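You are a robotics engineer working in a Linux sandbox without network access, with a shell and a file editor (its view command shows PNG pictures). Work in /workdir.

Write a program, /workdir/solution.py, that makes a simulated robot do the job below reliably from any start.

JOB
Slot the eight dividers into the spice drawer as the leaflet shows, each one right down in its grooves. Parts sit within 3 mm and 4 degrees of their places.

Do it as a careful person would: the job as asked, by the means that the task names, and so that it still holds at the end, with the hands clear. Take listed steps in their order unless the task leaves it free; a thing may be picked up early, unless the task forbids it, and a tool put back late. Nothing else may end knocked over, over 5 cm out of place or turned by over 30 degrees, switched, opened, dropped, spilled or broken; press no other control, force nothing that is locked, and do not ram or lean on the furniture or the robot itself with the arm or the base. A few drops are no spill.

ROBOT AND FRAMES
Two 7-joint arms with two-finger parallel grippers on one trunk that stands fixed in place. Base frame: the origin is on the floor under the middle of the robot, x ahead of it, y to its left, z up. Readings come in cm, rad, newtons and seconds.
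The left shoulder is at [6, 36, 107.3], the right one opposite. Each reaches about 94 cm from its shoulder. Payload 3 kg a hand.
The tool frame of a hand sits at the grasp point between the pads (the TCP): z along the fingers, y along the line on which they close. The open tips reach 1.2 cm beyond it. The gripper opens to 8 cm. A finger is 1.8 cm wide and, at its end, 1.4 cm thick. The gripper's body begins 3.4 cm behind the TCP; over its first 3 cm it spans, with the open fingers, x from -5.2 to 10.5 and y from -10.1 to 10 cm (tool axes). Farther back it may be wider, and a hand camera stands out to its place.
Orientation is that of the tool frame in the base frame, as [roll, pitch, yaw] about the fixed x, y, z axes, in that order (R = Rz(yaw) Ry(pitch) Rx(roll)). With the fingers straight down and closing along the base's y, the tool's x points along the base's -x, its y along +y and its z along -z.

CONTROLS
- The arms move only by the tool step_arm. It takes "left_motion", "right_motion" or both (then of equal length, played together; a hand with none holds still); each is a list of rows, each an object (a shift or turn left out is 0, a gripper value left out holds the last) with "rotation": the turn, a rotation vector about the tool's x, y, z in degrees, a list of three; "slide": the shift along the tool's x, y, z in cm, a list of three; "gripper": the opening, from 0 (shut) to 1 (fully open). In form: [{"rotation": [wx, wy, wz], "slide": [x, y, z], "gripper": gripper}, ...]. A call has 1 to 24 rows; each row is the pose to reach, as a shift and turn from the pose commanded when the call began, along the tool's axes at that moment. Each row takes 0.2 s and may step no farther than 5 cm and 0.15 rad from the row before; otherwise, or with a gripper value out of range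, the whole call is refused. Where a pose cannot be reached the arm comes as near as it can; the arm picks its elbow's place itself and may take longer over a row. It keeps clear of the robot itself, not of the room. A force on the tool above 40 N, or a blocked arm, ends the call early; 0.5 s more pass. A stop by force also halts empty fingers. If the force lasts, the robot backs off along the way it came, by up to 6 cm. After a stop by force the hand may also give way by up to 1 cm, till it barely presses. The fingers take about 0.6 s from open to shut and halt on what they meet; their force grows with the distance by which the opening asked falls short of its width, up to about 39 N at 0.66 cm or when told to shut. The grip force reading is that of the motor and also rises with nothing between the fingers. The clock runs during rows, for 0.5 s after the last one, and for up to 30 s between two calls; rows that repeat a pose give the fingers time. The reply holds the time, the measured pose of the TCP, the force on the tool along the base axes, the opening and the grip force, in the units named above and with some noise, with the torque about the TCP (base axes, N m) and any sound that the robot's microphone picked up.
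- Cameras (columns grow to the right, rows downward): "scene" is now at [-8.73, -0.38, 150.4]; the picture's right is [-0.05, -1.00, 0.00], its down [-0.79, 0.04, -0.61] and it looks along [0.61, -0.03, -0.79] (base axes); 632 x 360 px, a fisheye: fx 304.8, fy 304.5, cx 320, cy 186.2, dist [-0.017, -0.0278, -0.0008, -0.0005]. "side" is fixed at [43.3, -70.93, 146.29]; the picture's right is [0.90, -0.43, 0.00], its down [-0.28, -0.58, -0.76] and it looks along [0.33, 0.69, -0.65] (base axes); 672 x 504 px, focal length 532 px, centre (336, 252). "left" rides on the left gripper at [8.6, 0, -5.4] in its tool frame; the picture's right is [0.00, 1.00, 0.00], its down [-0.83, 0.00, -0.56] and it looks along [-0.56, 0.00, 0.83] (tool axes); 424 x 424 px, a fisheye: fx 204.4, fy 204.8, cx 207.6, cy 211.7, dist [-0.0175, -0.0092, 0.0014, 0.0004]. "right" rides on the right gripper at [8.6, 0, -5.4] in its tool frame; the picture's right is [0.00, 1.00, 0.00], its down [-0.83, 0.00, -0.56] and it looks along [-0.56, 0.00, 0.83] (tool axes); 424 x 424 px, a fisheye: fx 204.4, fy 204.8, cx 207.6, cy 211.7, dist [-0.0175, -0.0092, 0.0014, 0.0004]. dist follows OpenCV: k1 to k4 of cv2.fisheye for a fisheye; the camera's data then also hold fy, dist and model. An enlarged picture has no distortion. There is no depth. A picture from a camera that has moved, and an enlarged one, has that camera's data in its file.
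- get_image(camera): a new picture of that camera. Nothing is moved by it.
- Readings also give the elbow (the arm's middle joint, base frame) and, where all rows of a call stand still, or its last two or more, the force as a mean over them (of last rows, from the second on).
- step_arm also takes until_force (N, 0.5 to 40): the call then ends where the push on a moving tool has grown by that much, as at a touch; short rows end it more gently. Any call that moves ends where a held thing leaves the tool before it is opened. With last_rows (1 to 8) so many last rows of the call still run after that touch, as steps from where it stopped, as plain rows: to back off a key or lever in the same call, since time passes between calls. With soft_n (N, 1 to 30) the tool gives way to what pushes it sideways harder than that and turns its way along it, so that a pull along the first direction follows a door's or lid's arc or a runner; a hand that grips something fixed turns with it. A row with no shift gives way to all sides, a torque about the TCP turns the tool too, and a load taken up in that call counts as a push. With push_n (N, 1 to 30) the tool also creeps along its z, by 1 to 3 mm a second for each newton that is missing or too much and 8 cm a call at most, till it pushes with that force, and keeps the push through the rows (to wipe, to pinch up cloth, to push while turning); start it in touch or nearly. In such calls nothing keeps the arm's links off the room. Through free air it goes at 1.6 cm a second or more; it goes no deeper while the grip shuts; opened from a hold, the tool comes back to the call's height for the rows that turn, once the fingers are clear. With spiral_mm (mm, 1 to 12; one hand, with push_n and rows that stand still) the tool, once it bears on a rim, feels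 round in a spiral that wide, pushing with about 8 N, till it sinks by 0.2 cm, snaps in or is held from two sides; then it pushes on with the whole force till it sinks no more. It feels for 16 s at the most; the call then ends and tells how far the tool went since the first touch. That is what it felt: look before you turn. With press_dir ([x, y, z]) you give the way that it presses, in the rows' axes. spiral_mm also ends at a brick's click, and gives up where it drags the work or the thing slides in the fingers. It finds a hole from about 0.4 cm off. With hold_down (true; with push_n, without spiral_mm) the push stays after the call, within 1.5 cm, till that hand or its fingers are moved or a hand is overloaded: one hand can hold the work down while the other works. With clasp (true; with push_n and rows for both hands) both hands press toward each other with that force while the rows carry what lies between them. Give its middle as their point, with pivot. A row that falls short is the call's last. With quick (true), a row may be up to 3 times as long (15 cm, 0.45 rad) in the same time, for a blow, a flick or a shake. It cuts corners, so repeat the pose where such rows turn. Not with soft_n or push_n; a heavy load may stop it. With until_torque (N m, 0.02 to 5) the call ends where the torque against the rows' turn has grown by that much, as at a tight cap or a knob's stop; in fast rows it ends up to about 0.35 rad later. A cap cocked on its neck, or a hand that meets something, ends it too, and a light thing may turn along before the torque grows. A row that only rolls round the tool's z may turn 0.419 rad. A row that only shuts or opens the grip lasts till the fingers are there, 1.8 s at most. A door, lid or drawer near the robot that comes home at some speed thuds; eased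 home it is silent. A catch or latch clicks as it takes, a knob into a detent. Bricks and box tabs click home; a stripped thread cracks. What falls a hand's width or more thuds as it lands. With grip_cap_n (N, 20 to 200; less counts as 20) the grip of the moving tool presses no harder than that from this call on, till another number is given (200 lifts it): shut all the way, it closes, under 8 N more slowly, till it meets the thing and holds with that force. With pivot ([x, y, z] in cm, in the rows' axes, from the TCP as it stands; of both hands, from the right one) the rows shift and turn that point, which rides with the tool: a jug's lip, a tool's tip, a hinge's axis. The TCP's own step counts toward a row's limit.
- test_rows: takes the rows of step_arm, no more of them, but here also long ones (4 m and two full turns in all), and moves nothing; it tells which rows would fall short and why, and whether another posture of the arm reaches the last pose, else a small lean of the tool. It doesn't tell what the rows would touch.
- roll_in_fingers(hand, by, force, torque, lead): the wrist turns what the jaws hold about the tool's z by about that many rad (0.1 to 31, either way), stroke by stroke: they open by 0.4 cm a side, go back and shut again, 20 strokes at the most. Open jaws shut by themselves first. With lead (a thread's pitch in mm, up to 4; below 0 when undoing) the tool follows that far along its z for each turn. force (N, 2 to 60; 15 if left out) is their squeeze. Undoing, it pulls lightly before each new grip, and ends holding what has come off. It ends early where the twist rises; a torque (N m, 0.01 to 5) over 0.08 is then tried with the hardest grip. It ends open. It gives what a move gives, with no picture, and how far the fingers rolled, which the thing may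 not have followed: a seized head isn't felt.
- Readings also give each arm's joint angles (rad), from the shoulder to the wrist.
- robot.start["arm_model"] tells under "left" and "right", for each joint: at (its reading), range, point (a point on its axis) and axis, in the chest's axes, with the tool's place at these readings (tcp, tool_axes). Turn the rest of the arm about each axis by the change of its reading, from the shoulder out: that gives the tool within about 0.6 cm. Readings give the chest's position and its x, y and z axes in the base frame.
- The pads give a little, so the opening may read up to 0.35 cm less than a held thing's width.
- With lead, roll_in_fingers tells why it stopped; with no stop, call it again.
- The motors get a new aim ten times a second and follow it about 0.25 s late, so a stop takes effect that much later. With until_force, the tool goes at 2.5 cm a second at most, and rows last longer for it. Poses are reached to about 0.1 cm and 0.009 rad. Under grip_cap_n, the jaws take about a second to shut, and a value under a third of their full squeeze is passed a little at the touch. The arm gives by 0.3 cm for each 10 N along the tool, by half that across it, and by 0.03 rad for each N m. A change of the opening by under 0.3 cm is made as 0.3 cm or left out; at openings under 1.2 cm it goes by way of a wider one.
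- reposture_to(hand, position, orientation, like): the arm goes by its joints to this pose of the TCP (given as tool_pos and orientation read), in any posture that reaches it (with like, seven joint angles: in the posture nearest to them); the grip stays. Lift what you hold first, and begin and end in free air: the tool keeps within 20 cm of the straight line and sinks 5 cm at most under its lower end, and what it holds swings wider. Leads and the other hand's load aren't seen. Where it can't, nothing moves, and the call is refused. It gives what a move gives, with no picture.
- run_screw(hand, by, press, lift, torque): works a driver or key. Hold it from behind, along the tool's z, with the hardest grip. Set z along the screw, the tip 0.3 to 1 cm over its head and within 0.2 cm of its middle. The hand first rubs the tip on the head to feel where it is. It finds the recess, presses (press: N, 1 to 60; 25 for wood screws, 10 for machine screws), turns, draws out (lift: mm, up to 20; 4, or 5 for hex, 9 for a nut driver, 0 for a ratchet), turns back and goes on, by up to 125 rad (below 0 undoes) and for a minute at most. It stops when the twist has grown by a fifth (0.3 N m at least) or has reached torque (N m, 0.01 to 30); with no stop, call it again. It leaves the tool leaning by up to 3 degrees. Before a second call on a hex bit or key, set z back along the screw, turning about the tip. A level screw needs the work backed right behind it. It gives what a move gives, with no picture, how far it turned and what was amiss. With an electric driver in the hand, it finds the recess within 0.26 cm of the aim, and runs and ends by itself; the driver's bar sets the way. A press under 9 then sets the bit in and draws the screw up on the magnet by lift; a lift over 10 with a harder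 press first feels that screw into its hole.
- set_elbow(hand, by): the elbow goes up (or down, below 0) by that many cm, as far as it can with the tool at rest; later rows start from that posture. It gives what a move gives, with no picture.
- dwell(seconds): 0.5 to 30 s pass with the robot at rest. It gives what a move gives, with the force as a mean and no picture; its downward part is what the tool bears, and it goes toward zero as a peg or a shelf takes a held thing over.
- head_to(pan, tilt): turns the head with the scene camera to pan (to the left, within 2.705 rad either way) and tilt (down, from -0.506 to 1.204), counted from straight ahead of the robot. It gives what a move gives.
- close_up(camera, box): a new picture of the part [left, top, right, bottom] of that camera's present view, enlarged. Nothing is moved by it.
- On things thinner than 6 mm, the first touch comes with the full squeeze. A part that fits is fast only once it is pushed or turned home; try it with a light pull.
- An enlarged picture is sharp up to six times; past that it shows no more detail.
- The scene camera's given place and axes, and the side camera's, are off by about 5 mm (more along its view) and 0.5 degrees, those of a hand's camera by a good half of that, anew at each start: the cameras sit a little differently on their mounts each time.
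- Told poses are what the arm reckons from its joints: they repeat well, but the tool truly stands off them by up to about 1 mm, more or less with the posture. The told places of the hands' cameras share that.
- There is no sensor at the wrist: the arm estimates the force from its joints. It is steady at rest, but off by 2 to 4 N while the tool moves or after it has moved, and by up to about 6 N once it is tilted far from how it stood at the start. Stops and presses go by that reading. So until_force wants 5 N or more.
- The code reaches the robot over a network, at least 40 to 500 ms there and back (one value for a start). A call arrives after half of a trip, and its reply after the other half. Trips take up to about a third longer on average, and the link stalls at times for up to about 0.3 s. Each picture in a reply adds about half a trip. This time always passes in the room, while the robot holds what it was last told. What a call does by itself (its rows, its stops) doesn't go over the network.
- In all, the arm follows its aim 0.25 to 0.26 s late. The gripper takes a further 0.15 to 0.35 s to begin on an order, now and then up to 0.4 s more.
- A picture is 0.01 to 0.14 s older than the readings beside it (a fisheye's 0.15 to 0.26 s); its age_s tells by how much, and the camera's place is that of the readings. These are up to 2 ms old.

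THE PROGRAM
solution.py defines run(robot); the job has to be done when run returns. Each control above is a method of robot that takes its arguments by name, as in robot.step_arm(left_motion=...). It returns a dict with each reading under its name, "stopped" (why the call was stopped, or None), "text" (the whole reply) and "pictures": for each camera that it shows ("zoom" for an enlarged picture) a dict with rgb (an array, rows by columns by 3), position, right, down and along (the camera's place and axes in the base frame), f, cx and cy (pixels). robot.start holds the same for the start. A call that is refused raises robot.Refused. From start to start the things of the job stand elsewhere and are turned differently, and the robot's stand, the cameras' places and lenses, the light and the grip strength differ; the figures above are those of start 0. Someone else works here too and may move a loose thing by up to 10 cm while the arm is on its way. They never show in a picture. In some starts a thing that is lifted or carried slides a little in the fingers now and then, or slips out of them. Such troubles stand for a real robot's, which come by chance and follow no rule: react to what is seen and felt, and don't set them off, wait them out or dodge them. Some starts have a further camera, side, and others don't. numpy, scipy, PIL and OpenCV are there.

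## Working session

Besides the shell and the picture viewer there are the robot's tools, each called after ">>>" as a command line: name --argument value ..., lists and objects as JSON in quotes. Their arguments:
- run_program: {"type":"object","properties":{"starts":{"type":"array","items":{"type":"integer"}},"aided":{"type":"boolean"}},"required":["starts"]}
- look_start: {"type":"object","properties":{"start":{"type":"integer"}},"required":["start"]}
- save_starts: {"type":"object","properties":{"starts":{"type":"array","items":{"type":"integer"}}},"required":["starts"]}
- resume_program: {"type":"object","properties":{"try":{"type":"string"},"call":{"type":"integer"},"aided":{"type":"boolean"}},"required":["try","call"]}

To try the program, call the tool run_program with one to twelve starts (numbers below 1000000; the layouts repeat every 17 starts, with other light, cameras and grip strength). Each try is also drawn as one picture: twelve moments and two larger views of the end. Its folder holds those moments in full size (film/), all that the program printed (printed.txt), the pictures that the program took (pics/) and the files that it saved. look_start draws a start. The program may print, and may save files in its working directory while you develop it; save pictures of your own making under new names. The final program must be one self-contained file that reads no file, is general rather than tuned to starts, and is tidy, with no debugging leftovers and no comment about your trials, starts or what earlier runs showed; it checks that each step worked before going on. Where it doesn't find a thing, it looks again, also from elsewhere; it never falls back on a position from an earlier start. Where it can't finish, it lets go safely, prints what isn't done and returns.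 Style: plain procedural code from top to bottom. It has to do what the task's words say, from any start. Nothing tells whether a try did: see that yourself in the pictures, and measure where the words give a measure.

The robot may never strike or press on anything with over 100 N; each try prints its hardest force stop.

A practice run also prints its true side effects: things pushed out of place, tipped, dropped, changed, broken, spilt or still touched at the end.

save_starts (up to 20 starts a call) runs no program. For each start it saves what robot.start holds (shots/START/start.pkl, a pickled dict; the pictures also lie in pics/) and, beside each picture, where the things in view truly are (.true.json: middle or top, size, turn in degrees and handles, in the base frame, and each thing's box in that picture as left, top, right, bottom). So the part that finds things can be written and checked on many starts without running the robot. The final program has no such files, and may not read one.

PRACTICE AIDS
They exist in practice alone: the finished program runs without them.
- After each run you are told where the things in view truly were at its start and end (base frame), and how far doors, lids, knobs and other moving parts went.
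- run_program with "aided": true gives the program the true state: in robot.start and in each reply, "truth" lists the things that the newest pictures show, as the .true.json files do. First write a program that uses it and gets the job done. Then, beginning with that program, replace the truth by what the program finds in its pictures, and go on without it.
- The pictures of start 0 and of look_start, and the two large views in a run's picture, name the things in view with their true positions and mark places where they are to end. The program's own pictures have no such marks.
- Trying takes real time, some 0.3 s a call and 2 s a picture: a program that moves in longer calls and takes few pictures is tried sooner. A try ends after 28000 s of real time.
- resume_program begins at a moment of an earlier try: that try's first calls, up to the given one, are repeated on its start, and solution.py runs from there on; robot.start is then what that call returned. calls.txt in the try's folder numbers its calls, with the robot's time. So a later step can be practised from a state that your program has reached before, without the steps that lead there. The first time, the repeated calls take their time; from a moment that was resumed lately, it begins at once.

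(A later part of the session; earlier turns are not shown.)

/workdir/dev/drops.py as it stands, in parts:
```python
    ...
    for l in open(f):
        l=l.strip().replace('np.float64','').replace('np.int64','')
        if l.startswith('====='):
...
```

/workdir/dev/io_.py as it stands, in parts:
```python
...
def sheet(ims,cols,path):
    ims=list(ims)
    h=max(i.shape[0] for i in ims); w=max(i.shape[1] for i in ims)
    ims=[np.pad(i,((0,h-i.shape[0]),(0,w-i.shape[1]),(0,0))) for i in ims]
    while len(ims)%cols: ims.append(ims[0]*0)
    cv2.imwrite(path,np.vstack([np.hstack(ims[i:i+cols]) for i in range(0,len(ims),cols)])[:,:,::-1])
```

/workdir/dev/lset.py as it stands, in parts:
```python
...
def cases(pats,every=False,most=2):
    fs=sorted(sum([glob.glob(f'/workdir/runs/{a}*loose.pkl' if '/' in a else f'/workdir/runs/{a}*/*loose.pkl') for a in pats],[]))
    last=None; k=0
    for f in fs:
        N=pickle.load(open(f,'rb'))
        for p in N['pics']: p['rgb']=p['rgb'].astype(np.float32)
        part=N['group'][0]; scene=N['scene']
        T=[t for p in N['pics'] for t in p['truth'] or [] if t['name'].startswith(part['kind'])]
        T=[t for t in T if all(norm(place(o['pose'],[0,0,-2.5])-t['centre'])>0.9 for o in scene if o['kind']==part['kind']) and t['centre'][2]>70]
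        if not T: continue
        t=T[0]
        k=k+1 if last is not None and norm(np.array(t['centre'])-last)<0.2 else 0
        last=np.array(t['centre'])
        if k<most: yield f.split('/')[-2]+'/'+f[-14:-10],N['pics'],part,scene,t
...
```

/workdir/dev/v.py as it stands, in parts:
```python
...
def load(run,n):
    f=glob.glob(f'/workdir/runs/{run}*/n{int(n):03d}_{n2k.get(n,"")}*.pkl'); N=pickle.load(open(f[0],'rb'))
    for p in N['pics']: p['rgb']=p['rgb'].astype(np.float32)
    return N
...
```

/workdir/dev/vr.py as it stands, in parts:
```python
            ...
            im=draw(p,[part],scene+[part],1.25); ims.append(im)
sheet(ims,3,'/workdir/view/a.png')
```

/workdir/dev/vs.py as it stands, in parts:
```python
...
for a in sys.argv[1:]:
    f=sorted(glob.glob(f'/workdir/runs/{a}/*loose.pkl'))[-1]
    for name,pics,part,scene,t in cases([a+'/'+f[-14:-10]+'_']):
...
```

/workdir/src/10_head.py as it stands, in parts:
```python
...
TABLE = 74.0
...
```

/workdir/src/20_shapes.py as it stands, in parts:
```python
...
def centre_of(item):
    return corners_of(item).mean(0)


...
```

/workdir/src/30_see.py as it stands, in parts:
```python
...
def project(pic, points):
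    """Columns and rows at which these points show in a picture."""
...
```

```bash
cd /workdir; python3 dev/drops.py 019 | cut -c1-420
```

```text
== 019_start0
   short | D(76.54 10.56 L1.47 [76.7, 16.3, 80.2 y-17.0 t91] W174,71 c0.88 m0.88 | !the drawer's floor | !the drawer's floor | !the drawer's floor L0.52 [70.9, -1.6, 79.5 y114.0 t90] W655,200 c0.54 m0.75 | !the drawer's floor | !the drawer's floor | !the drawer's floor L0.81 [69.8, -0.3, 81.2 y132.0 t29] W85,85 c0.85 S0.07
   short | D(80.67 28.46 L0.91 [78.1, 28.4, 76.5 y12.0 t0] W37,37 c0.9 S0.09 | All eight dividers are down in
== 019_start11
   cross | D(61.60 -17.47 L1.62 [67.6, -20.5, 74.3 y15.0 t90] W0,0 W62,62 R2.6 | !fallen cross divider L1.53 [67.8, -20.7, 74.3 y13.0 t90] W44,44 c0.8 m0.85 S0.07
   cross | D(68.36 -21.44 L1.05 [72.8, -25.3, 76.5 y17.0 t0] W100,100 c0.91 S0.05
   short | D(74.73 21.82 L0.79 [75.3, 22.0, 76.3 y2.0 t26] W15,15 | !it was sent L0.78 W15,15 | !it was sent L0.72 W15,15 | !it was sent L0.73 W14,14 | !it was sent L0.84 W14,14 | !it was sent L0.76 W14,14 | !it was sent L0.75 W14,14 c0.7 | !it was sent | !it was sent | !it was sent L0.67 [61.7, 4.8, 78.3 y4.0 t90] W120,120 c0.71 | !it was sent | Stopped: the left hand did not
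== 019_start13
   long | D(63.60 16.65 L1.67 [65.9, 16.8, 79.5 y55.0 t97] W1160,200 c0.81 m0.77 S0.07
   long | D(70.93 17.61 L1.59 [69.9, 24.2, 78.6 y17.0 t112] W311,200 c0.86 m0.68 S0.05
   cross | D(67.12 -9.49 | !be made out | !be made out L0.87 [73.6, 2.1, 82.0 y-6.0 t18] W268,200 c0.92 S0.04
   cross | D(69.67 -19.50 L1.5 [76.6, -21.1, 74.3 y5.0 t90] W0,0 W4,4 R-1.6 | !fallen cross divider L1.58 W0,0 W2,2 R-1.7 | !fallen cross divider L1.54 W0,0 W4,4 R-1.6 | !fallen cross divider L1.59 W0,0 W0,0 | D(66.56 -8.34 L1.37 [74.4, -16.3, 74.5 y5.0 t85] W0,0 W0,0 L1.36 W0,0 W0,0 | !of the fingers L0.84 [78.7, -26.7, 77.4 y9.0 t0] W146,146 c0.92 | D(82.24 -22.44 L0.83 [77.5, -19.8, 75.1 y-6.0 t92] W8,8 c0.77 m0.8
   cross L1.42 [74.5, -16.3, 74.3 y5.0 t90] W0,0 W0,0 R1.5 | !fallen cross divider L1.28 [74.5, -16.4, 74.3 y5.0 t90] W0,0 W0,0 R1.6 | !fallen cross divider L1.29 W0,0 W0,0 R1.7 | !fallen cross divider L1.27 W0,0 W0,0 R1.7 | !fallen cross divider L1.28 W0,0 W0,0 R1.7 | !fallen cross divider L1.25 W0,0 W0,0 R1.7 | !fallen cross divider L1.26 W0,0 W0,0 R1.8 | !fallen cross divider L1.24 W0,0 W0,0 R2.4 | !fallen cross d
== 019_start14
   long | D(59.61 5.21 L1.09 [60.4, 3.3, 80.0 y93.0 t9] W148,148 c0.87 S0.04
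   long | D(72.67 29.05 L1.36 [74.2, 28.0, 74.8 y9.0 t104] W0,0 W0,0 R4.9 | !fallen long divider L1.46 W0,0 W0,0 R5.2 | !fallen long divider L1.49 W0,0 W0,0 R5.1 | !fallen long divider L1.42 W0,0 W0,0 R5.0 | !fallen long divider L1.49 W0,0 W0,0 R5.1 | !fallen long divider L1.46 W0,0 W0,0 R5.0 | !fallen long divider L1.48 W0,0 W0,0 R4.9 | !fallen long divider L1.41 W0,0 W0,0 R5.0 | !fallen long divider L1.52 W0,0 W0,0
== 019_start2
   cross | D(76.13 -18.77 L1.45 [76.7, -13.1, 74.8 y17.0 t103] W0,0 W0,0 | D(74.32 -13.95 L1.11 [78.7, -13.0, 78.4 y70.0 t79] W168,168 c0.85 m0.78 S0.07
   cross L1.53 [76.7, -13.1, 74.8 y17.0 t103] W0,0 W0,0 | D(75.79 -13.61 L1.03 [79.3, -11.3, 75.2 y27.0 t102] W0,0 W0,0 L0.13 [76.7, -13.0, 74.8 y16.0 t103] L0.23 | D(71.54 -2.95 L1.24 [67.6, -0.3, 80.2 y117.0 t93] W326,200 c0.8 m0.84 S0.06
   cross L1.51 [79.2, -11.2, 75.2 y26.0 t102] W0,0 W170,170 R-0.4 | !fallen cross divider L1.55 W78,78 c0.83 | !it was sent L0.81 [76.7, -12.7, 74.7 y15.0 t102] W0,0 W22,22 R-3.4 | !fallen cross divider L1.0 W507,200 c0.25 W415,200 c0.21 | !do not agree L1.0 W874,200 c0.26 W875,200 c0.26 | !do not agree L1.0 W703,200 c0.2 W689,200 c0.17 | !do not agree L1.47 W0,0 W0,0 R3.7 | !fallen cross divider L1.48 [70.3, -9.2, 7
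== 019_start3
   cross | D(65.21 -14.17 L0.49 [73.5, -21.3, 77.0 y-10.0 t37] W0,0 W0,0 | D(64.63 1.53 L1.73 [70.9, -3.1, 80.2 y-7.0 t90] W974,200 c0.89 m0.79 S0.07
   cross L0.6 [73.5, -21.3, 77.0 y-10.0 t37] W4,4 c0.66 | !on the divider L0.76 [73.6, -21.6, 77.0 y-15.0 t37] W243,200 c0.59 | !on the divider L0.67 [75.0, -25.4, 77.4 y-14.0 t8] W0,0 W0,0 | !it had been L0.44 [73.3, -23.2, 77.0 y-14.0 t37] L0.66 W5,5 c0.63 | !on the divider L0.6 [73.3, -23.1, 77.0 y-14.0 t37] W7,7 c0.7 | !on the divider L0.73 [73.4, -22.8, 77.0 y-15.0 t37] W0,0 W0,0 | D(63.45 8.27 L1.55 [68.8, 6.3,
   cross L0.72 [73.4, -22.8, 77.0 y-15.0 t37] W0,0 W68,68 R-0.5 | !fallen cross divider L0.65 W24,24 c0.68 | !on the divider L0.7 [73.2, -23.4, 76.9 y-14.0 t43] W1371,200 c0.48 | !it was sent L0.74 W1396,200 c0.51 | !on the divider L0.83 [73.3, -23.7, 76.9 y-13.0 t43] W1067,200 c0.46 | !on the divider L0.6 [73.4, -23.8, 77.4 y-12.0 t0] W0,0 W0,0 | !it should stand L0.93 W0,0 W0,0 R15.8 | !fallen cross divider L0.89 W
== 019_start5
   short | D(77.01 30.93 L0.51 [77.6, 33.5, 77.0 y15.0 t35] W0,0 W0,0 | !it should stand L0.33 [80.1, 32.4, 77.4 y15.0 t8] L0.06 L0.87 W0,0 W0,0 R6.6 | !fallen short divider L0.14 L0.32 L0.91 W2,2 c0.47 | !on the divider L0.69 [81.6, 29.8, 77.4 y17.0 t8] W0,0 W0,0 R4.5 | !fallen short divider L0.84 W0,0 W0,0 R4.7 | !fallen short divider L0.85 W0,0 W0,0 R4.8 | !fallen short divider L0.84 W0,0 W0,0 R4.7 | !fallen short
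== 019_start6
   long | !the drawer's floor S0.06
   cross | D(71.75 -22.52 L0.68 [77.9, -27.2, 77.0 y9.0 t37] W0,0 W0,0 | D(67.19 12.37 L1.6 [72.0, 9.7, 80.2 y2.0 t90] W1231,200 c0.76 m0.83 S0.06
   cross L0.43 [77.9, -27.2, 77.0 y9.0 t37] L0.67 W0,0 W0,0 | D(71.94 -25.76 L0.48 [77.9, -27.2, 77.9 y9.0 t36] W0,0 W0,0 L0.12 L0.5 [69.0, 3.8, 77.3 y-89.0 t0] W0,0 | !not be taken L0.87 [77.9, -27.1, 77.0 y9.0 t36] W119,119 c0.68 | !on the divider L0.49 [77.9, -27.0, 77.4 y9.0 t12] W0,0 W0,0 L0.15 L0.84 [72.6, 15.1, 77.3 y1.0 t0] W0,0 | !not be taken L0.66 [78.0, -27.6, 77.4 y9.0 t12] W0,0 W0,0 L0.66 W0,0 W0,0 | !i
== 019_start7
   long | D(73.60 37.75 L0.99 [77.7, 44.3, 77.0 y-2.0 t37] W20,20 c0.87 S0.03
   long | !it should stand L0.91 [80.0, 41.0, 77.4 y-2.0 t8] W87,87 c0.83 | !of the fingers L0.91 [79.8, 41.3, 77.4 y-2.0 t0] W94,94 c0.85 | D(72.57 12.51 L1.77 [71.5, 11.7, 78.0 y-65.0 t92] W160,160 c0.86 m0.65 S0.03
   cross | D(63.84 8.92 L1.61 [69.8, 6.8, 80.2 y12.0 t90] W1376,200 c0.76 m0.74 S0.06
   cross | D(67.62 -3.44 L1.71 [76.5, -16.4, 74.3 y-1.0 t90] W0,0 W12,12 R1.4 | !fallen cross divider L1.76 W18,18 c0.98 m0.74 S0.06
   cross | !of the fingers L0.99 [82.8, -26.2, 77.4 y4.0 t0] W62,62 c0.9 | D(71.48 8.86 L1.02 [82.6, 8.4, 82.4 y11.0 t1] W107,107 c0.93 S0.13
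   cross | D(75.57 -9.70 L0.96 [81.3, -15.1, 76.5 y8.0 t0] W51,51 c0.84 S0.05
   short | !it should stand L0.9 [80.2, 46.0, 77.4 y-2.0 t8] W75,75 c0.88 | D(78.06 32.86 L1.37 [81.6, 32.3, 74.8 y-9.0 t100] W0,0 W0,0 | !of the fingers L0.9 [79.9, 36.8, 77.4 y-2.0 t0] W74,74 c0.87 | D(77.25 21.64 L1.41 [78.0, 23.5, 80.3 y0.0 t90] W394,83 c0.86 m0.75 S0.06
   short L1.49 [81.6, 32.3, 74.8 y-9.0 t100] W0,0 W0,0 R9.4 | !fallen short divider L1.52 W0,0 W0,0 R9.8 | !fallen short divider L1.5 W0,0 W0,0 R9.6 | !fallen short divider L1.51 W0,0 W0,0 R9.6 | !fallen short divider L1.57 W0,0 W0,0 R9.1 | !fallen short divider L1.51 W0,0 W0,0 R9.4 | !fallen short divider L1.57 W0,0 W0,0 R9.4 | !fallen short divider L1.47 W0,0 W0,0 R9.3 | !fallen short divider L1.51 W0,0 W0,0 R9.3 |
== 019_start8
   cross | D(62.67 11.51 L0.85 [69.0, 7.2, 81.7 y2.0 t17] W272,200 c0.94 S0.07
   cross | D(69.70 -23.11 L1.49 [76.7, -30.3, 76.8 y11.0 t90] W0,0 W0,0 | !of the fingers L0.7 [76.3, -27.5, 77.4 y11.0 t0] W109,109 c0.92 | D(64.67 -1.71 L1.36 [70.3, -4.6, 80.2 y8.0 t90] W523,200 c0.8 m0.73 S0.08
   cross | D(62.55 -6.45 L1.01 [74.6, -17.9, 76.5 y6.0 t0] W89,89 c0.92 S0.13
   short | !of the fingers L0.75 [75.8, 45.4, 77.4 y3.0 t0] W90,90 c0.89 | D(75.42 31.80 L1.24 [76.2, 28.1, 74.3 y-2.0 t90] W0,0 W0,0 | D(74.37 1.74 L0.59 [74.9, 5.3, 79.5 y-1.0 t90] W206,200 c0.74 m0.71 | !in the fingers m0.7 S0.09
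   short L1.19 [76.2, 28.1, 74.3 y-2.0 t90] W0,0 W52,16 R-0.3 | !fallen short divider L1.23 W0,0 W56,20 R-0.7 | !fallen short divider L1.27 W0,0 W56,20 R-0.6 | !fallen short divider L1.11 W0,0 W57,20 R-0.7 | !fallen short divider L1.29 W0,0 W56,20 R-0.6 | !fallen short divider L1.32 W0,0 W56,20 R-0.8 | !fallen short divider L1.14 W0,0 W56,20 R-0.7 | !fallen short divider L1.3 W0,0 W56,20 R-0.8 | !fallen short divider
```

```bash
cd /workdir/dev; cat > vs2.py <<'EOF'
# vs2.py RUN/nNNN ... : enlarged crop of two of the views round the fitted/true loose part
from lset import *
ims=[]
for a in sys.argv[1:]:
    f=sorted(glob.glob(f'/workdir/runs/{a}*loose.pkl' if '/' in a else f'/workdir/runs/{a}/*loose.pkl'))[-1]
    N=pickle.load(open(f,'rb')); c=centre_of(N['group'][0]); c[2]=TABLE+2
    for p in (N['pics'][0],N['pics'][2]):
        im=cv2.resize(p['rgb'].astype(np.uint8),None,fx=2,fy=2,interpolation=cv2.INTER_CUBIC)
        u,v=(project(p,c)*2).astype(int)
        u,v=np.clip([u,v],200,848-200); im=im[v-200:v+200,u-200:u+200].copy(); cv2.putText(im,f.split('/')[-2]+'/'+f[-14:-10],(4,16),0,0.55,(255,255,0),2); ims.append(im)
sheet(ims,4,'/workdir/view/a.png')
EOF
python3 vs2.py 019_start13 019_start14 019_start2 019_start3 019_start5 019_start6 019_start7 019_start8
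```

```text
(no output)
```

View /workdir/view/a.png

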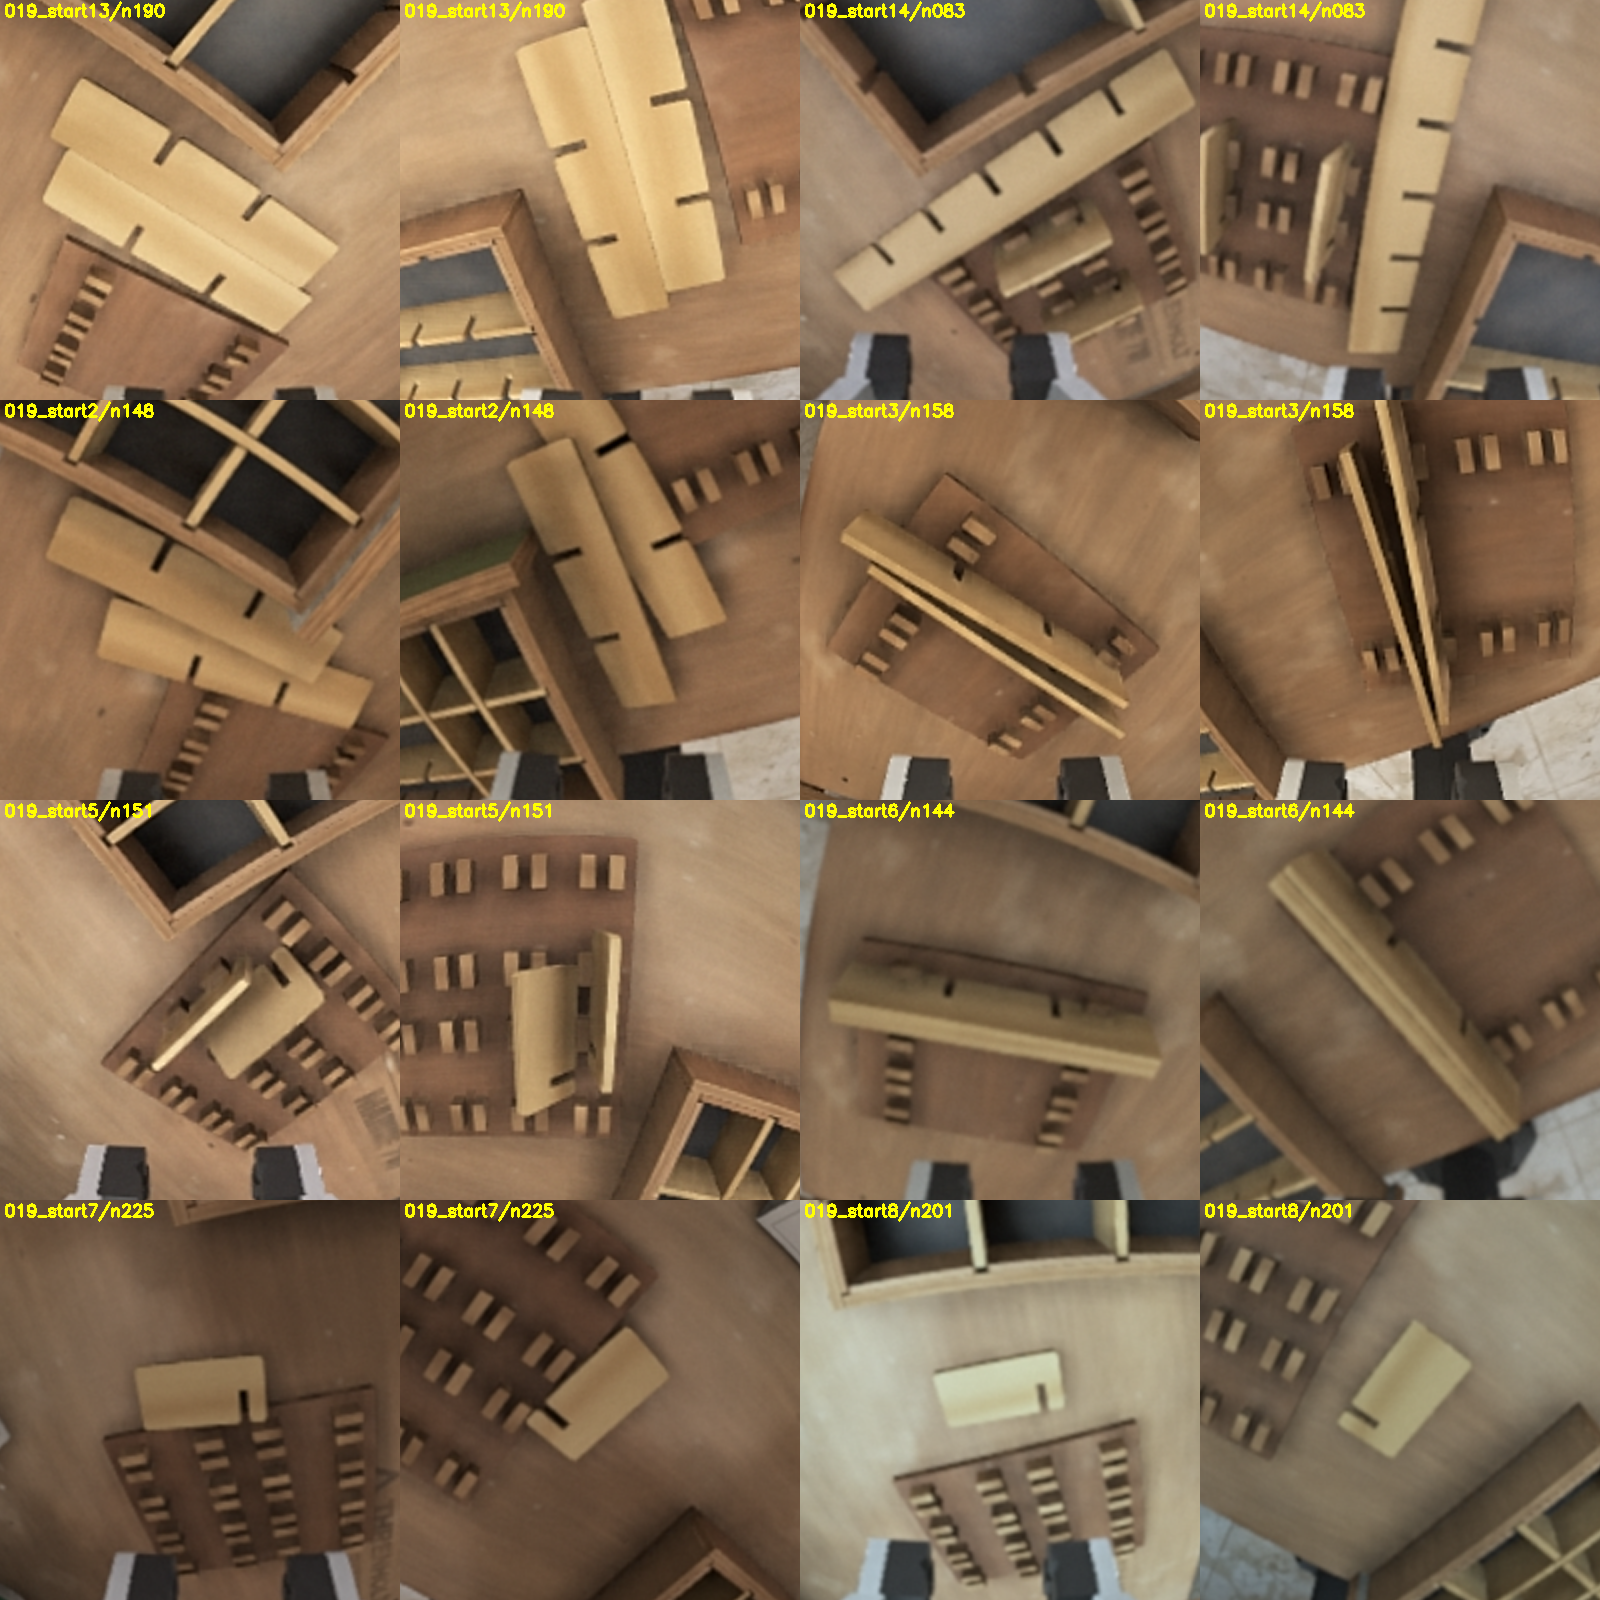

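```bash
cd /workdir; sed -n '/^DROPPED/,$p' runs/019_start0/log.txt | sed 's/np.float64//g' | grep -v "^ *tried" | cut -c1-230 | head -75
```

```text
DROPPED at (76.54 10.56 87.86 | -178.57 6.93 0.09)
TROUBLE injected drop
  grip left 1.19 0.1 [-1.1, 0.5, -2.1] None
  move left (75.94 10.56 92.82 | -178.57 6.93 0.09) err [-0.02  0.01 -0.02 -0.    0.    0.  ] [-1.3, -0.3, -3.0] [-0.1, -0.27, 0.03] 1.19 0.1 None 
Trying again: injected drop.
  move left (72.16 8.26 96.00 | 25.77 0.00 0.00) err [ -1.79   0.16   1.38  -2.24  -6.06 151.33] [-0.5, -0.7, -3.2] [0.13, -0.11, 0.18] 2.81 0.1 None 
  move left (72.16 8.26 96.00 | 25.77 0.00 0.00) err [-0.    0.05  0.04 -0.36 -0.    1.02] [-0.8, 0.2, -1.9] [0.1, -0.11, 0.01] 2.81 0.0 None 
  move left (76.05 15.44 96.00 | -84.23 0.00 0.00) err [ 0.06 -0.01  0.02  0.16  0.2  -0.34] [-1.1, 0.4, -1.4] [-0.11, -0.16, 0.09] 2.81 0.0 None 
  move left (74.80 11.58 96.00 | 165.77 0.00 0.00) err [-0.03 -0.   -0.07 -0.66  0.2  -0.03] [-1.1, 0.5, -1.6] [-0.06, -0.18, 0.13] 2.81 0.1 None 
   flips [13.2  0.1  0.4  0.4]
   flips [ 0.4  0.4 12.9  0.1]
   flips [ 0.3  0.4 13.   0.1]
   flips [ 0.3  0.4 13.   0.1]
   flips [ 0.4  0.4  0.1 12.8]
   flips [ 0.3  0.4 13.   0.1]
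   flips [ 0.3  0.4 13.   0.1]
   flips [ 0.4  0.4 13.   0.1]
   flips [13.2  0.1  0.4  0.4]
   flips [ 0.3  0.4 13.   0.1]
   flips [ 0.3  0.4 13.   0.1]
   flips [ 0.4  0.4 13.   0.1]
   flips [13.1  0.1  0.3  0.4]
   flips [ 0.3  0.4 13.   0.1]
   flips [ 0.4  0.4 13.   0.1]
   flips [ 0.3  0.4 13.   0.1]
   flips [0.2 0.7 0.2 1.2]
   flips [13.   0.1  0.3  0.4]
   flips [8.1 0.6 2.6 0.2]
   flips [0.2 0.7 0.2 1.2]
   flips [13.   0.1  0.3  0.4]
   flips [8.  0.6 2.6 0.2]
   flips [0.2 0.7 0.2 1.2]
   flips [13.   0.1  0.3  0.4]
   flips [8.1 0.6 2.6 0.2]
loose short 1.47 (76.76 16.31 80.28 | 163.54 1.74 -91.55) [([76.7, 16.3, 80.2], -17.0, 91)]
pick_up_way 174 71 [((2.9), 'left', '(4.30 -0.83 -2.50 | -144.00 0.00 90.00)', '(0.00 0.00 0.30 | 0.00 0.00 8.00)')]
  move left (68.40 17.59 89.00 | 162.39 37.72 -9.96) err [-0.05  0.03 -0.   -0.2   0.32  0.32] [0.0, -0.2, -1.3] [-0.07, 0.02, -0.03] 2.81 0.0 None 
  move left (68.40 17.59 86.19 | 162.39 37.72 -9.96) err [ 0.03 -0.06  0.08  0.16  0.14 -0.13] [-1.3, 0.8, -2.5] [-0.3, -0.26, -0.03] 2.81 0.0 None 
   flips [17.8 -0.8 -0.5 -0.4]
closer 0.88 [-0.01 -0.03 -0.01  0.46  0.08 -0.63]
  move left (71.07 17.54 82.98 | 162.55 37.36 -9.62) err [ 0.03  0.05  0.01  0.43 -0.44 -0.13] [-1.7, 0.6, -1.7] [-0.17, -0.21, 0.0] 6.59 0.1 None 
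  move left (72.81 17.48 80.78 | 162.55 37.36 -9.62) err [ 0.01 -0.04 -0.09 -0.3  -0.45  0.43] [-1.1, 1.5, -0.4] [-0.63, -0.12, -0.01] 6.59 0.0 None 
  grip left 4.9 38.3 [-1.9, 1.2, -2.2] None
  move left (72.73 17.51 87.90 | 162.41 37.07 -9.49) err [-0.   -0.    0.04 -0.08  0.07 -0.17] [-1.2, -0.1, -3.6] [-0.27, -0.26, 0.0] 4.9 39.0 None 
  move left (65.96 4.09 97.19 | 162.52 37.13 -9.37) err [-0.05  0.03  0.    0.08  0.03  0.16] [-1.7, 1.2, -2.1] [-0.36, -0.33, -0.07] 4.9 39.4 None 
  move left (65.96 4.09 97.19 | 175.86 3.88 43.03) err [ 0.08 -0.04 -0.05 -0.37  0.27  0.35] [-0.2, 0.4, -2.1] [-0.12, -0.08, -0.01] 4.9 39.4 None 
  move right (70.87 -11.71 107.62 | 151.83 -23.88 -37.09) err [ -0.1    8.88  -6.81 -11.22  18.65  71.13] [0.7, 1.3, -1.0] [-0.04, -0.11, -0.04] 3.96 0.0 None 
  move right (70.87 -11.71 107.62 | 151.83 -23.88 -37.09) err [-0.01 -0.07 -0.03  0.44  0.17 -0.09] [2.2, 2.5, 1.2] [-0.25, 0.05, 0.1] 3.96 0.0 None 
  move right (70.87 -4.87 100.32 | 151.83 -23.88 -37.09) err [ 0.06  0.03  0.03  0.04 -0.15  0.16] [1.7, 1.0, 0.0] [-0.1, -0.05, 0.02] 3.96 0.0 None 
   flips [ 4.3 -1.5 -1.6 -1.5]
meeting 0.88 [-0.33  0.08 -0.28 -0.68 -5.83 -0.78]
  move right (71.24 -2.65 97.47 | 153.73 -26.58 -38.40) err [-0.01  0.01 -0.08 -0.19  0.22 -0.01] [1.8, 2.8, -0.1] [-0.14, 0.01, 0.09] 2.16 0.0 None 
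  move right (71.13 -0.66 95.51 | 153.73 -26.58 -38.40) err [-0.01  0.01 -0.03 -0.19  0.22 -0.01] [1.0, 1.9, 0.6] [-0.2, -0.16, 0.03] 2.16 0.0 None 
  grip right 0.61 38.6 [0.9, 1.2, 0.4] None
  grip left 6.08 0.1 [-1.7, -0.4, -2.8] None
  move left (65.98 7.53 100.86 | 175.87 4.18 42.89) err [-0.04 -0.04  0.08  0.    0.    0.  ] [-1.3, -0.3, -2.9] [-0.17, -0.07, 0.1] 6.08 0.0 None 
  move left (65.90 14.34 108.09 | 175.87 4.18 42.89) err [-0.04 -0.05 -0.04  0.01  0.14 -0.15] [0.2, 0.2, -1.6] [-0.07, -0.06, -0.02] 6.08 0.1 None 
  move left (52.00 46.00 108.00 | 0.00 0.00 0.00) err [-7.0300e+00 -1.5710e+01 -3.0000e-02  2.9140e+01 -3.0470e+01  1.5989e+02] [-1.6, -1.2, -2.9] [-0.04, 0.0, 0.06] 6.08 0.1 None 
  move left (52.00 46.00 108.00 | 0.00 0.00 0.00) err [ 0.06 -0.09 -0.05  0.36 -0.4  -0.16] [0.1, -1.1, -1.1] [0.18, -0.1, 0.11] 6.08 0.0 None 
spot (71.71 4.24 74.00 | -119.46 0.00 0.00) [3.] 239 now [-101.6]
  move right (52.00 -46.00 108.00 | 0.00 0.00 0.00) err [ -5.46  13.08   3.73 -21.77  -8.84 -71.37] [1.2, 2.4, -1.4] [-0.33, -0.08, -0.03] 0.61 39.1 None 
  move right (52.00 -46.00 108.00 | 0.00 0.00 0.00) err [ 0.03 -0.07 -0.1  -0.36  0.2  -0.36] [0.7, 0.1, -1.0] [-0.03, 0.0, -0.07] 0.61 39.3 None 
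  move left (67.05 23.45 88.89 | 0.54 0.02 -0.06) err [ 0.12 -0.02  0.08 -0.15  0.67  0.08] [-1.7, 0.1, -1.5] [0.06, -0.1, -0.06] 3.56 0.1 None 
locate drawer (67.31 6.20 74.01 | -89.44 -0.03 0.05) 0.85 [ 0.05  0.1   0.01  0.09 -0.05  0.03]
  move left (67.14 23.40 82.90 | 0.56 -0.05 -0.03) err [-0.04 -0.04 -0.06  0.11 -0.31  0.11] [-1.4, -0.2, -1.2] [0.0, -0.12, -0.02] 3.56 0.0 None 
  move left (67.14 23.40 79.90 | 0.56 -0.05 -0.03) err [ 0.02  0.08  0.05  0.11 -0.11  0.11] [-1.1, 0.4, -1.0] [-0.03, -0.22, 0.17] 3.56 0.0 None 
  grip left 1.19 39.0 [-1.1, -0.1, -1.7] None
  move left (80.18 19.27 79.87 | -29.64 -0.06 -0.01) err [-0.03 -0.01 -0.01  0.03  0.61 -2.27] [-4.0, -2.2, -0.8] [0.01, 0.06, 0.7] 1.19 39.6 None 
  grip left 3.2 0.0 [-1.4, -0.4, -2.5] None
  move left (80.21 19.30 87.90 | -29.31 -0.11 0.21) err [ 0.03 -0.01  0.01 -0.    0.   -0.  ] [-1.0, 0.2, -1.6] [-0.11, -0.1, -0.14] 3.2 0.0 None 
  move left (71.72 4.20 94.00 | 0.00 0.00 0.00) err [-0.04  0.04 -0.06 -0.04  0.7   0.16] [0.1, 0.0, -1.4] [-0.05, 0.0, 0.08] 3.2 0.1 None 
locate drawer (72.12 4.07 74.00 | -117.81 -0.11 0.01) 0.87 [-0.06  0.05 -0.    0.01 -0.19  0.62]
spot (72.12 4.07 74.00 | -127.81 0.00 0.00) [6.4] 80 now [-99.5]
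  move left (67.60 22.52 88.87 | -117.81 -0.11 0.01) err [-0.07  0.1   0.03 -0.35 -0.11 -1.05] [-1.0, -1.8, -2.1] [0.17, -0.12, 0.05] 5.18 0.1 None 
  move left (67.60 22.52 88.87 | -117.81 -0.11 0.01) err [-0.03 -0.03  0.04 -0.35 -0.11 -0.35] [-0.2, -1.8, -2.4] [0.11, -0.1, 0.05] 5.18 0.2 None 
```

```bash
cd /workdir; f() { sed 's/np.float64//g' | grep -v "^ *tried\|^ *flips" | cut -c1-215; }; grep -n "down \|TROUBLE\|^held\|^spot" runs/019_start0/log.txt | tail -42 | head -16 | f; echo; sed -n '/^down.*/p' runs/019_start0/log.txt | tail -8; echo ---- 11; awk '/DROPPED at \(74.73/{p=1} p' runs/019_start11/log.txt | f | sed -n '8,16p'; awk '/DROPPED at \(74.73/{p=1} p' runs/019_start11/log.txt | f | grep -B3 TROUBLE | tail -32; echo ---- 13; awk '/DROPPED at \(67.12/{p=1} p' runs/019_start13/log.txt | f | head -12
```

```text
386:held short 0.58 [ 0.11  0.15 -0.08  0.12  6.7  -0.4 ] in drawer (5.48 6.71 14.69 | -89.97 3.95 0.28)
391:held short 0.65 [ 0.05 -0.01 -0.02 -0.01  0.58 -0.02] in drawer (5.62 6.80 11.44 | -89.77 0.64 0.01)
398:held short 0.63 [ 0.03 -0.02 -0.09  0.11  1.42 -0.47] in drawer (5.59 6.92 9.35 | -89.94 0.81 0.00)
401:down (5.59 6.93 7.66 | -90.00 0.47 0.29)
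402:TROUBLE the divider stops short of the drawer's floor
408:held short 0.61 [ 0.03  0.    0.06 -0.04 -1.6   0.48] in drawer (5.65 6.85 14.85 | -90.20 -0.66 -0.15)
413:held short 0.7 [-0.   -0.02 -0.05 -0.    0.8  -0.01] in drawer (5.69 6.91 11.42 | -89.80 0.08 -0.03)
420:held short 0.59 [ 0.14  0.04 -0.1  -0.03  1.65  0.14] in drawer (5.61 6.74 9.24 | -90.24 0.97 0.16)
429:down (5.58 6.81 7.67 | -90.13 0.05 0.16)
430:TROUBLE the divider stops short of the drawer's floor
433:spot (72.63 2.07 74.00 | -141.40 0.00 0.00) [7.5] 65 now [-99.4]
446:spot (72.03 1.74 74.00 | -153.15 0.00 0.00) [7.5] 51 now [6.8]
452:held short 0.52 [-0.03 -0.07 -0.    0.11 -1.41 -0.53] in drawer (5.33 6.82 14.71 | -90.29 -0.92 -0.03)
457:held short 0.65 [-0.02  0.09 -0.01 -0.14  0.54  0.62] in drawer (5.54 6.90 11.49 | -89.76 0.77 -0.13)
464:held short 0.62 [-0.06 -0.03 -0.07  0.06  1.33 -0.26] in drawer (5.57 6.86 9.32 | -89.82 0.74 0.26)
473:down (5.57 6.89 7.50 | -89.88 -0.06 -0.03)

down (5.59 6.93 7.66 | -90.00 0.47 0.29)
down (5.58 6.81 7.67 | -90.13 0.05 0.16)
down (5.57 6.89 7.50 | -89.88 -0.06 -0.03)
down (5.57 6.99 8.27 | -90.24 -0.48 -0.14)
down (5.61 7.01 8.27 | -90.02 -0.47 -0.01)
down (5.60 6.92 8.29 | -90.15 -0.07 -0.15)
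down (5.58 6.94 5.87 | -89.86 0.25 -0.24)
down (5.57 -6.85 5.88 | 90.12 -0.43 -0.02)
---- 11
  move left (72.25 15.33 96.00 | 70.56 0.00 0.00) err [ 0.02  0.05  0.1  -0.16 -0.    0.09] [1.2, -1.9, 0.9] [0.17, 0.03, -0.05] 2.79 0.0 None 
  move left (70.05 23.22 96.00 | -39.44 0.00 0.00) err [-0.03 -0.01 -0.04  0.04 -0.2   0.32] [2.1, -1.3, -0.5] [0.0, 0.16, 0.0] 2.79 0.1 None 
  move left (77.77 22.67 96.00 | -149.44 0.00 0.00) err [-0.   -0.06  0.01  0.16 -0.2  -0.66] [0.9, -1.3, -0.8] [0.11, 0.12, -0.06] 2.79 0.2 None 
loose short 0.79 (75.27 22.15 76.28 | -177.25 0.46 -25.83) [([75.3, 22.0, 76.3], 2.0, 26)]
pick_up_way 15 15 [((12.4), 'left', '(-2.60 0.00 -0.90 | 180.00 0.00 180.00)', '(0.00 0.00 0.00 | 0.00 0.00 0.00)')]
  move left (77.98 18.52 89.00 | -177.25 0.46 -25.83) err [-0.03 -0.44 -0.15 -3.29  0.08 -2.46] [0.4, -1.2, 0.3] [0.22, -0.02, 0.11] 2.79 0.0 None 
  move left (77.98 18.52 84.04 | -177.25 0.46 -25.83) err [ 0.01 -2.24 -3.79 -2.29  0.24 -2.55] [-1.3, -4.2, 0.1] [0.48, -0.28, -0.13] 2.79 0.1 None 
TROUBLE the left hand did not get where it was sent
Trying again: the left hand did not get where it was sent.
TROUBLE the left hand did not get where it was sent
--
loose short 0.73 (75.29 22.16 76.37 | -177.59 -1.23 -25.44) [([75.3, 22.0, 76.3], 2.0, 26)]
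pick_up_way 14 14 [((11.6), 'left', '(-2.60 0.00 -0.90 | 180.00 0.00 180.00)', '(0.00 0.00 0.00 | 0.00 0.00 0.00)')]
  move left (78.21 18.59 89.00 | -177.59 -1.23 -25.44) err [-0.15 -0.74 -0.72 -6.14  1.15  0.28] [-2.1, -2.9, 0.9] [0.2, -0.34, -0.11] 2.79 0.0 None 
TROUBLE the left hand did not get where it was sent
--
loose short 0.84 (75.29 22.15 76.29 | -177.55 -0.80 -25.53) [([75.3, 22.0, 76.3], 2.0, 26)]
pick_up_way 14 14 [((12.2), 'left', '(-2.60 0.00 -0.90 | 180.00 0.00 180.00)', '(0.00 0.00 0.00 | 0.00 0.00 0.00)')]
  move left (78.15 18.56 89.00 | -177.55 -0.80 -25.53) err [-0.06 -0.9  -0.57 -5.12 -0.21 -2.89] [0.4, -1.4, 0.9] [0.25, 0.05, 0.03] 2.79 0.1 None 
TROUBLE the left hand did not get where it was sent
--
loose short 0.76 (75.31 22.13 76.30 | -177.59 -1.11 -25.27) [([75.3, 22.0, 76.3], 2.0, 26)]
pick_up_way 14 14 [((13.5), 'left', '(-2.60 0.00 -0.90 | 180.00 0.00 180.00)', '(0.00 0.00 0.00 | 0.00 0.00 0.00)')]
  move left (78.21 18.58 89.00 | -177.59 -1.11 -25.27) err [-0.12 -0.79 -0.46 -4.67  0.45 -4.25] [0.1, -1.6, 0.1] [0.11, -0.11, -0.11] 2.79 0.1 None 
TROUBLE the left hand did not get where it was sent
--
  grip left 0.59 25.9 [-1.8, -1.0, 2.5] None
  move left (77.89 21.58 87.95 | -177.31 -0.97 -12.18) err [ 0.08 -0.01  0.06 -0.1   0.   -0.  ] [-0.5, -2.1, -0.7] [0.14, -0.08, -0.24] 0.59 25.8 None 
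  move left (73.37 -2.74 87.89 | -176.09 -0.20 0.02) err [  2.89 -11.27   0.04   9.8   -0.78   1.56] [0.1, -0.2, -0.9] [0.06, -0.05, -0.12] 0.59 25.7 None 
TROUBLE the left hand did not get where it was sent
Trying again: the left hand did not get where it was sent.
  move left (73.37 -2.74 87.89 | -176.09 -0.20 0.02) err [ 2.780e+00 -1.111e+01  1.000e-02  1.000e+01 -7.900e-01  1.260e+00] [1.6, 0.6, 0.5] [-0.2, 0.18, 0.03] 0.59 25.6 None 
TROUBLE the left hand did not get where it was sent
Trying again: the left hand did not get where it was sent.
  move left (73.37 -2.74 87.89 | -176.09 -0.20 0.02) err [  2.66 -11.03   0.04  10.    -0.69   1.26] [1.3, -0.6, -1.0] [-0.1, 0.07, -0.07] 0.59 25.7 None 
TROUBLE the left hand did not get where it was sent
--
  grip left 4.93 25.7 [-0.1, -0.6, 13.1] None
  move left (59.28 4.72 90.27 | 3.99 31.91 0.09) err [-0.11  0.05  0.47 -0.94  0.2  -0.42] [1.0, -0.4, 1.9] [0.1, 0.02, -0.15] 4.93 26.3 None 
  move left (67.58 2.67 95.81 | 4.27 32.03 0.78) err [ 2.49  1.7   6.25 -0.05 -0.    0.08] [-0.8, -1.8, 2.0] [0.03, -0.18, -0.18] 4.93 26.1 None 
TROUBLE the left hand did not get where it was sent
---- 13
DROPPED at (67.12 -9.49 87.87 | -0.21 -0.23 -0.21)
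TROUBLE injected drop
Trying again: injected drop.
  move right (59.72 15.38 87.96 | -7.86 0.25 0.02) err [-0.07  0.06 -0.05  0.19  0.06  0.55] [-2.4, 0.2, -0.1] [-0.05, -0.4, -0.08] 0.48 41.4 None 
locate drawer (64.07 3.28 74.06 | -97.88 0.19 0.09) 0.86 [ 0.19  0.23  0.06  0.16  0.33 -0.04]
held cross 0.33 [-0.2   0.08 -0.05  0.01  2.58 -0.65] in drawer (-11.54 -0.31 14.74 | 89.33 1.71 -0.28)
  move right (60.08 14.99 85.30 | -7.51 -1.43 0.18) err [-0.01  0.01 -0.09  0.15  0.09  0.15] [-2.3, 2.6, 0.1] [-0.26, -0.24, -0.1] 0.48 41.3 None 
  move right (60.09 14.99 84.60 | -7.51 -1.43 0.18) err [-0.01  0.    0.03 -0.57 -0.31 -0.55] [-2.9, 2.4, -1.4] [-0.28, -0.4, 0.04] 0.48 41.2 None 
locate drawer (64.04 3.28 74.06 | -97.89 0.23 0.02) 0.87 [ 0.   -0.03  0.06  0.03  0.39 -0.03]
held cross 0.29 [ -1.51  -0.02  -0.59   0.06 -10.38  -0.09] in drawer (-11.21 -1.49 10.88 | 90.25 -6.20 0.32)
  move right (61.55 14.79 85.62 | -7.45 4.60 0.22) err [-0.    0.05 -0.01 -0.11 -0.43  0.45] [-3.2, 3.5, 0.8] [-0.46, -0.44, -0.1] 0.48 40.7 None 
  move right (61.55 14.79 85.62 | -7.45 4.60 0.22) err [-0.   -0.03 -0.01  0.26  0.18 -0.44] [-2.6, 0.6, -0.7] [-0.09, -0.42, -0.19] 0.48 41.4 None 
```

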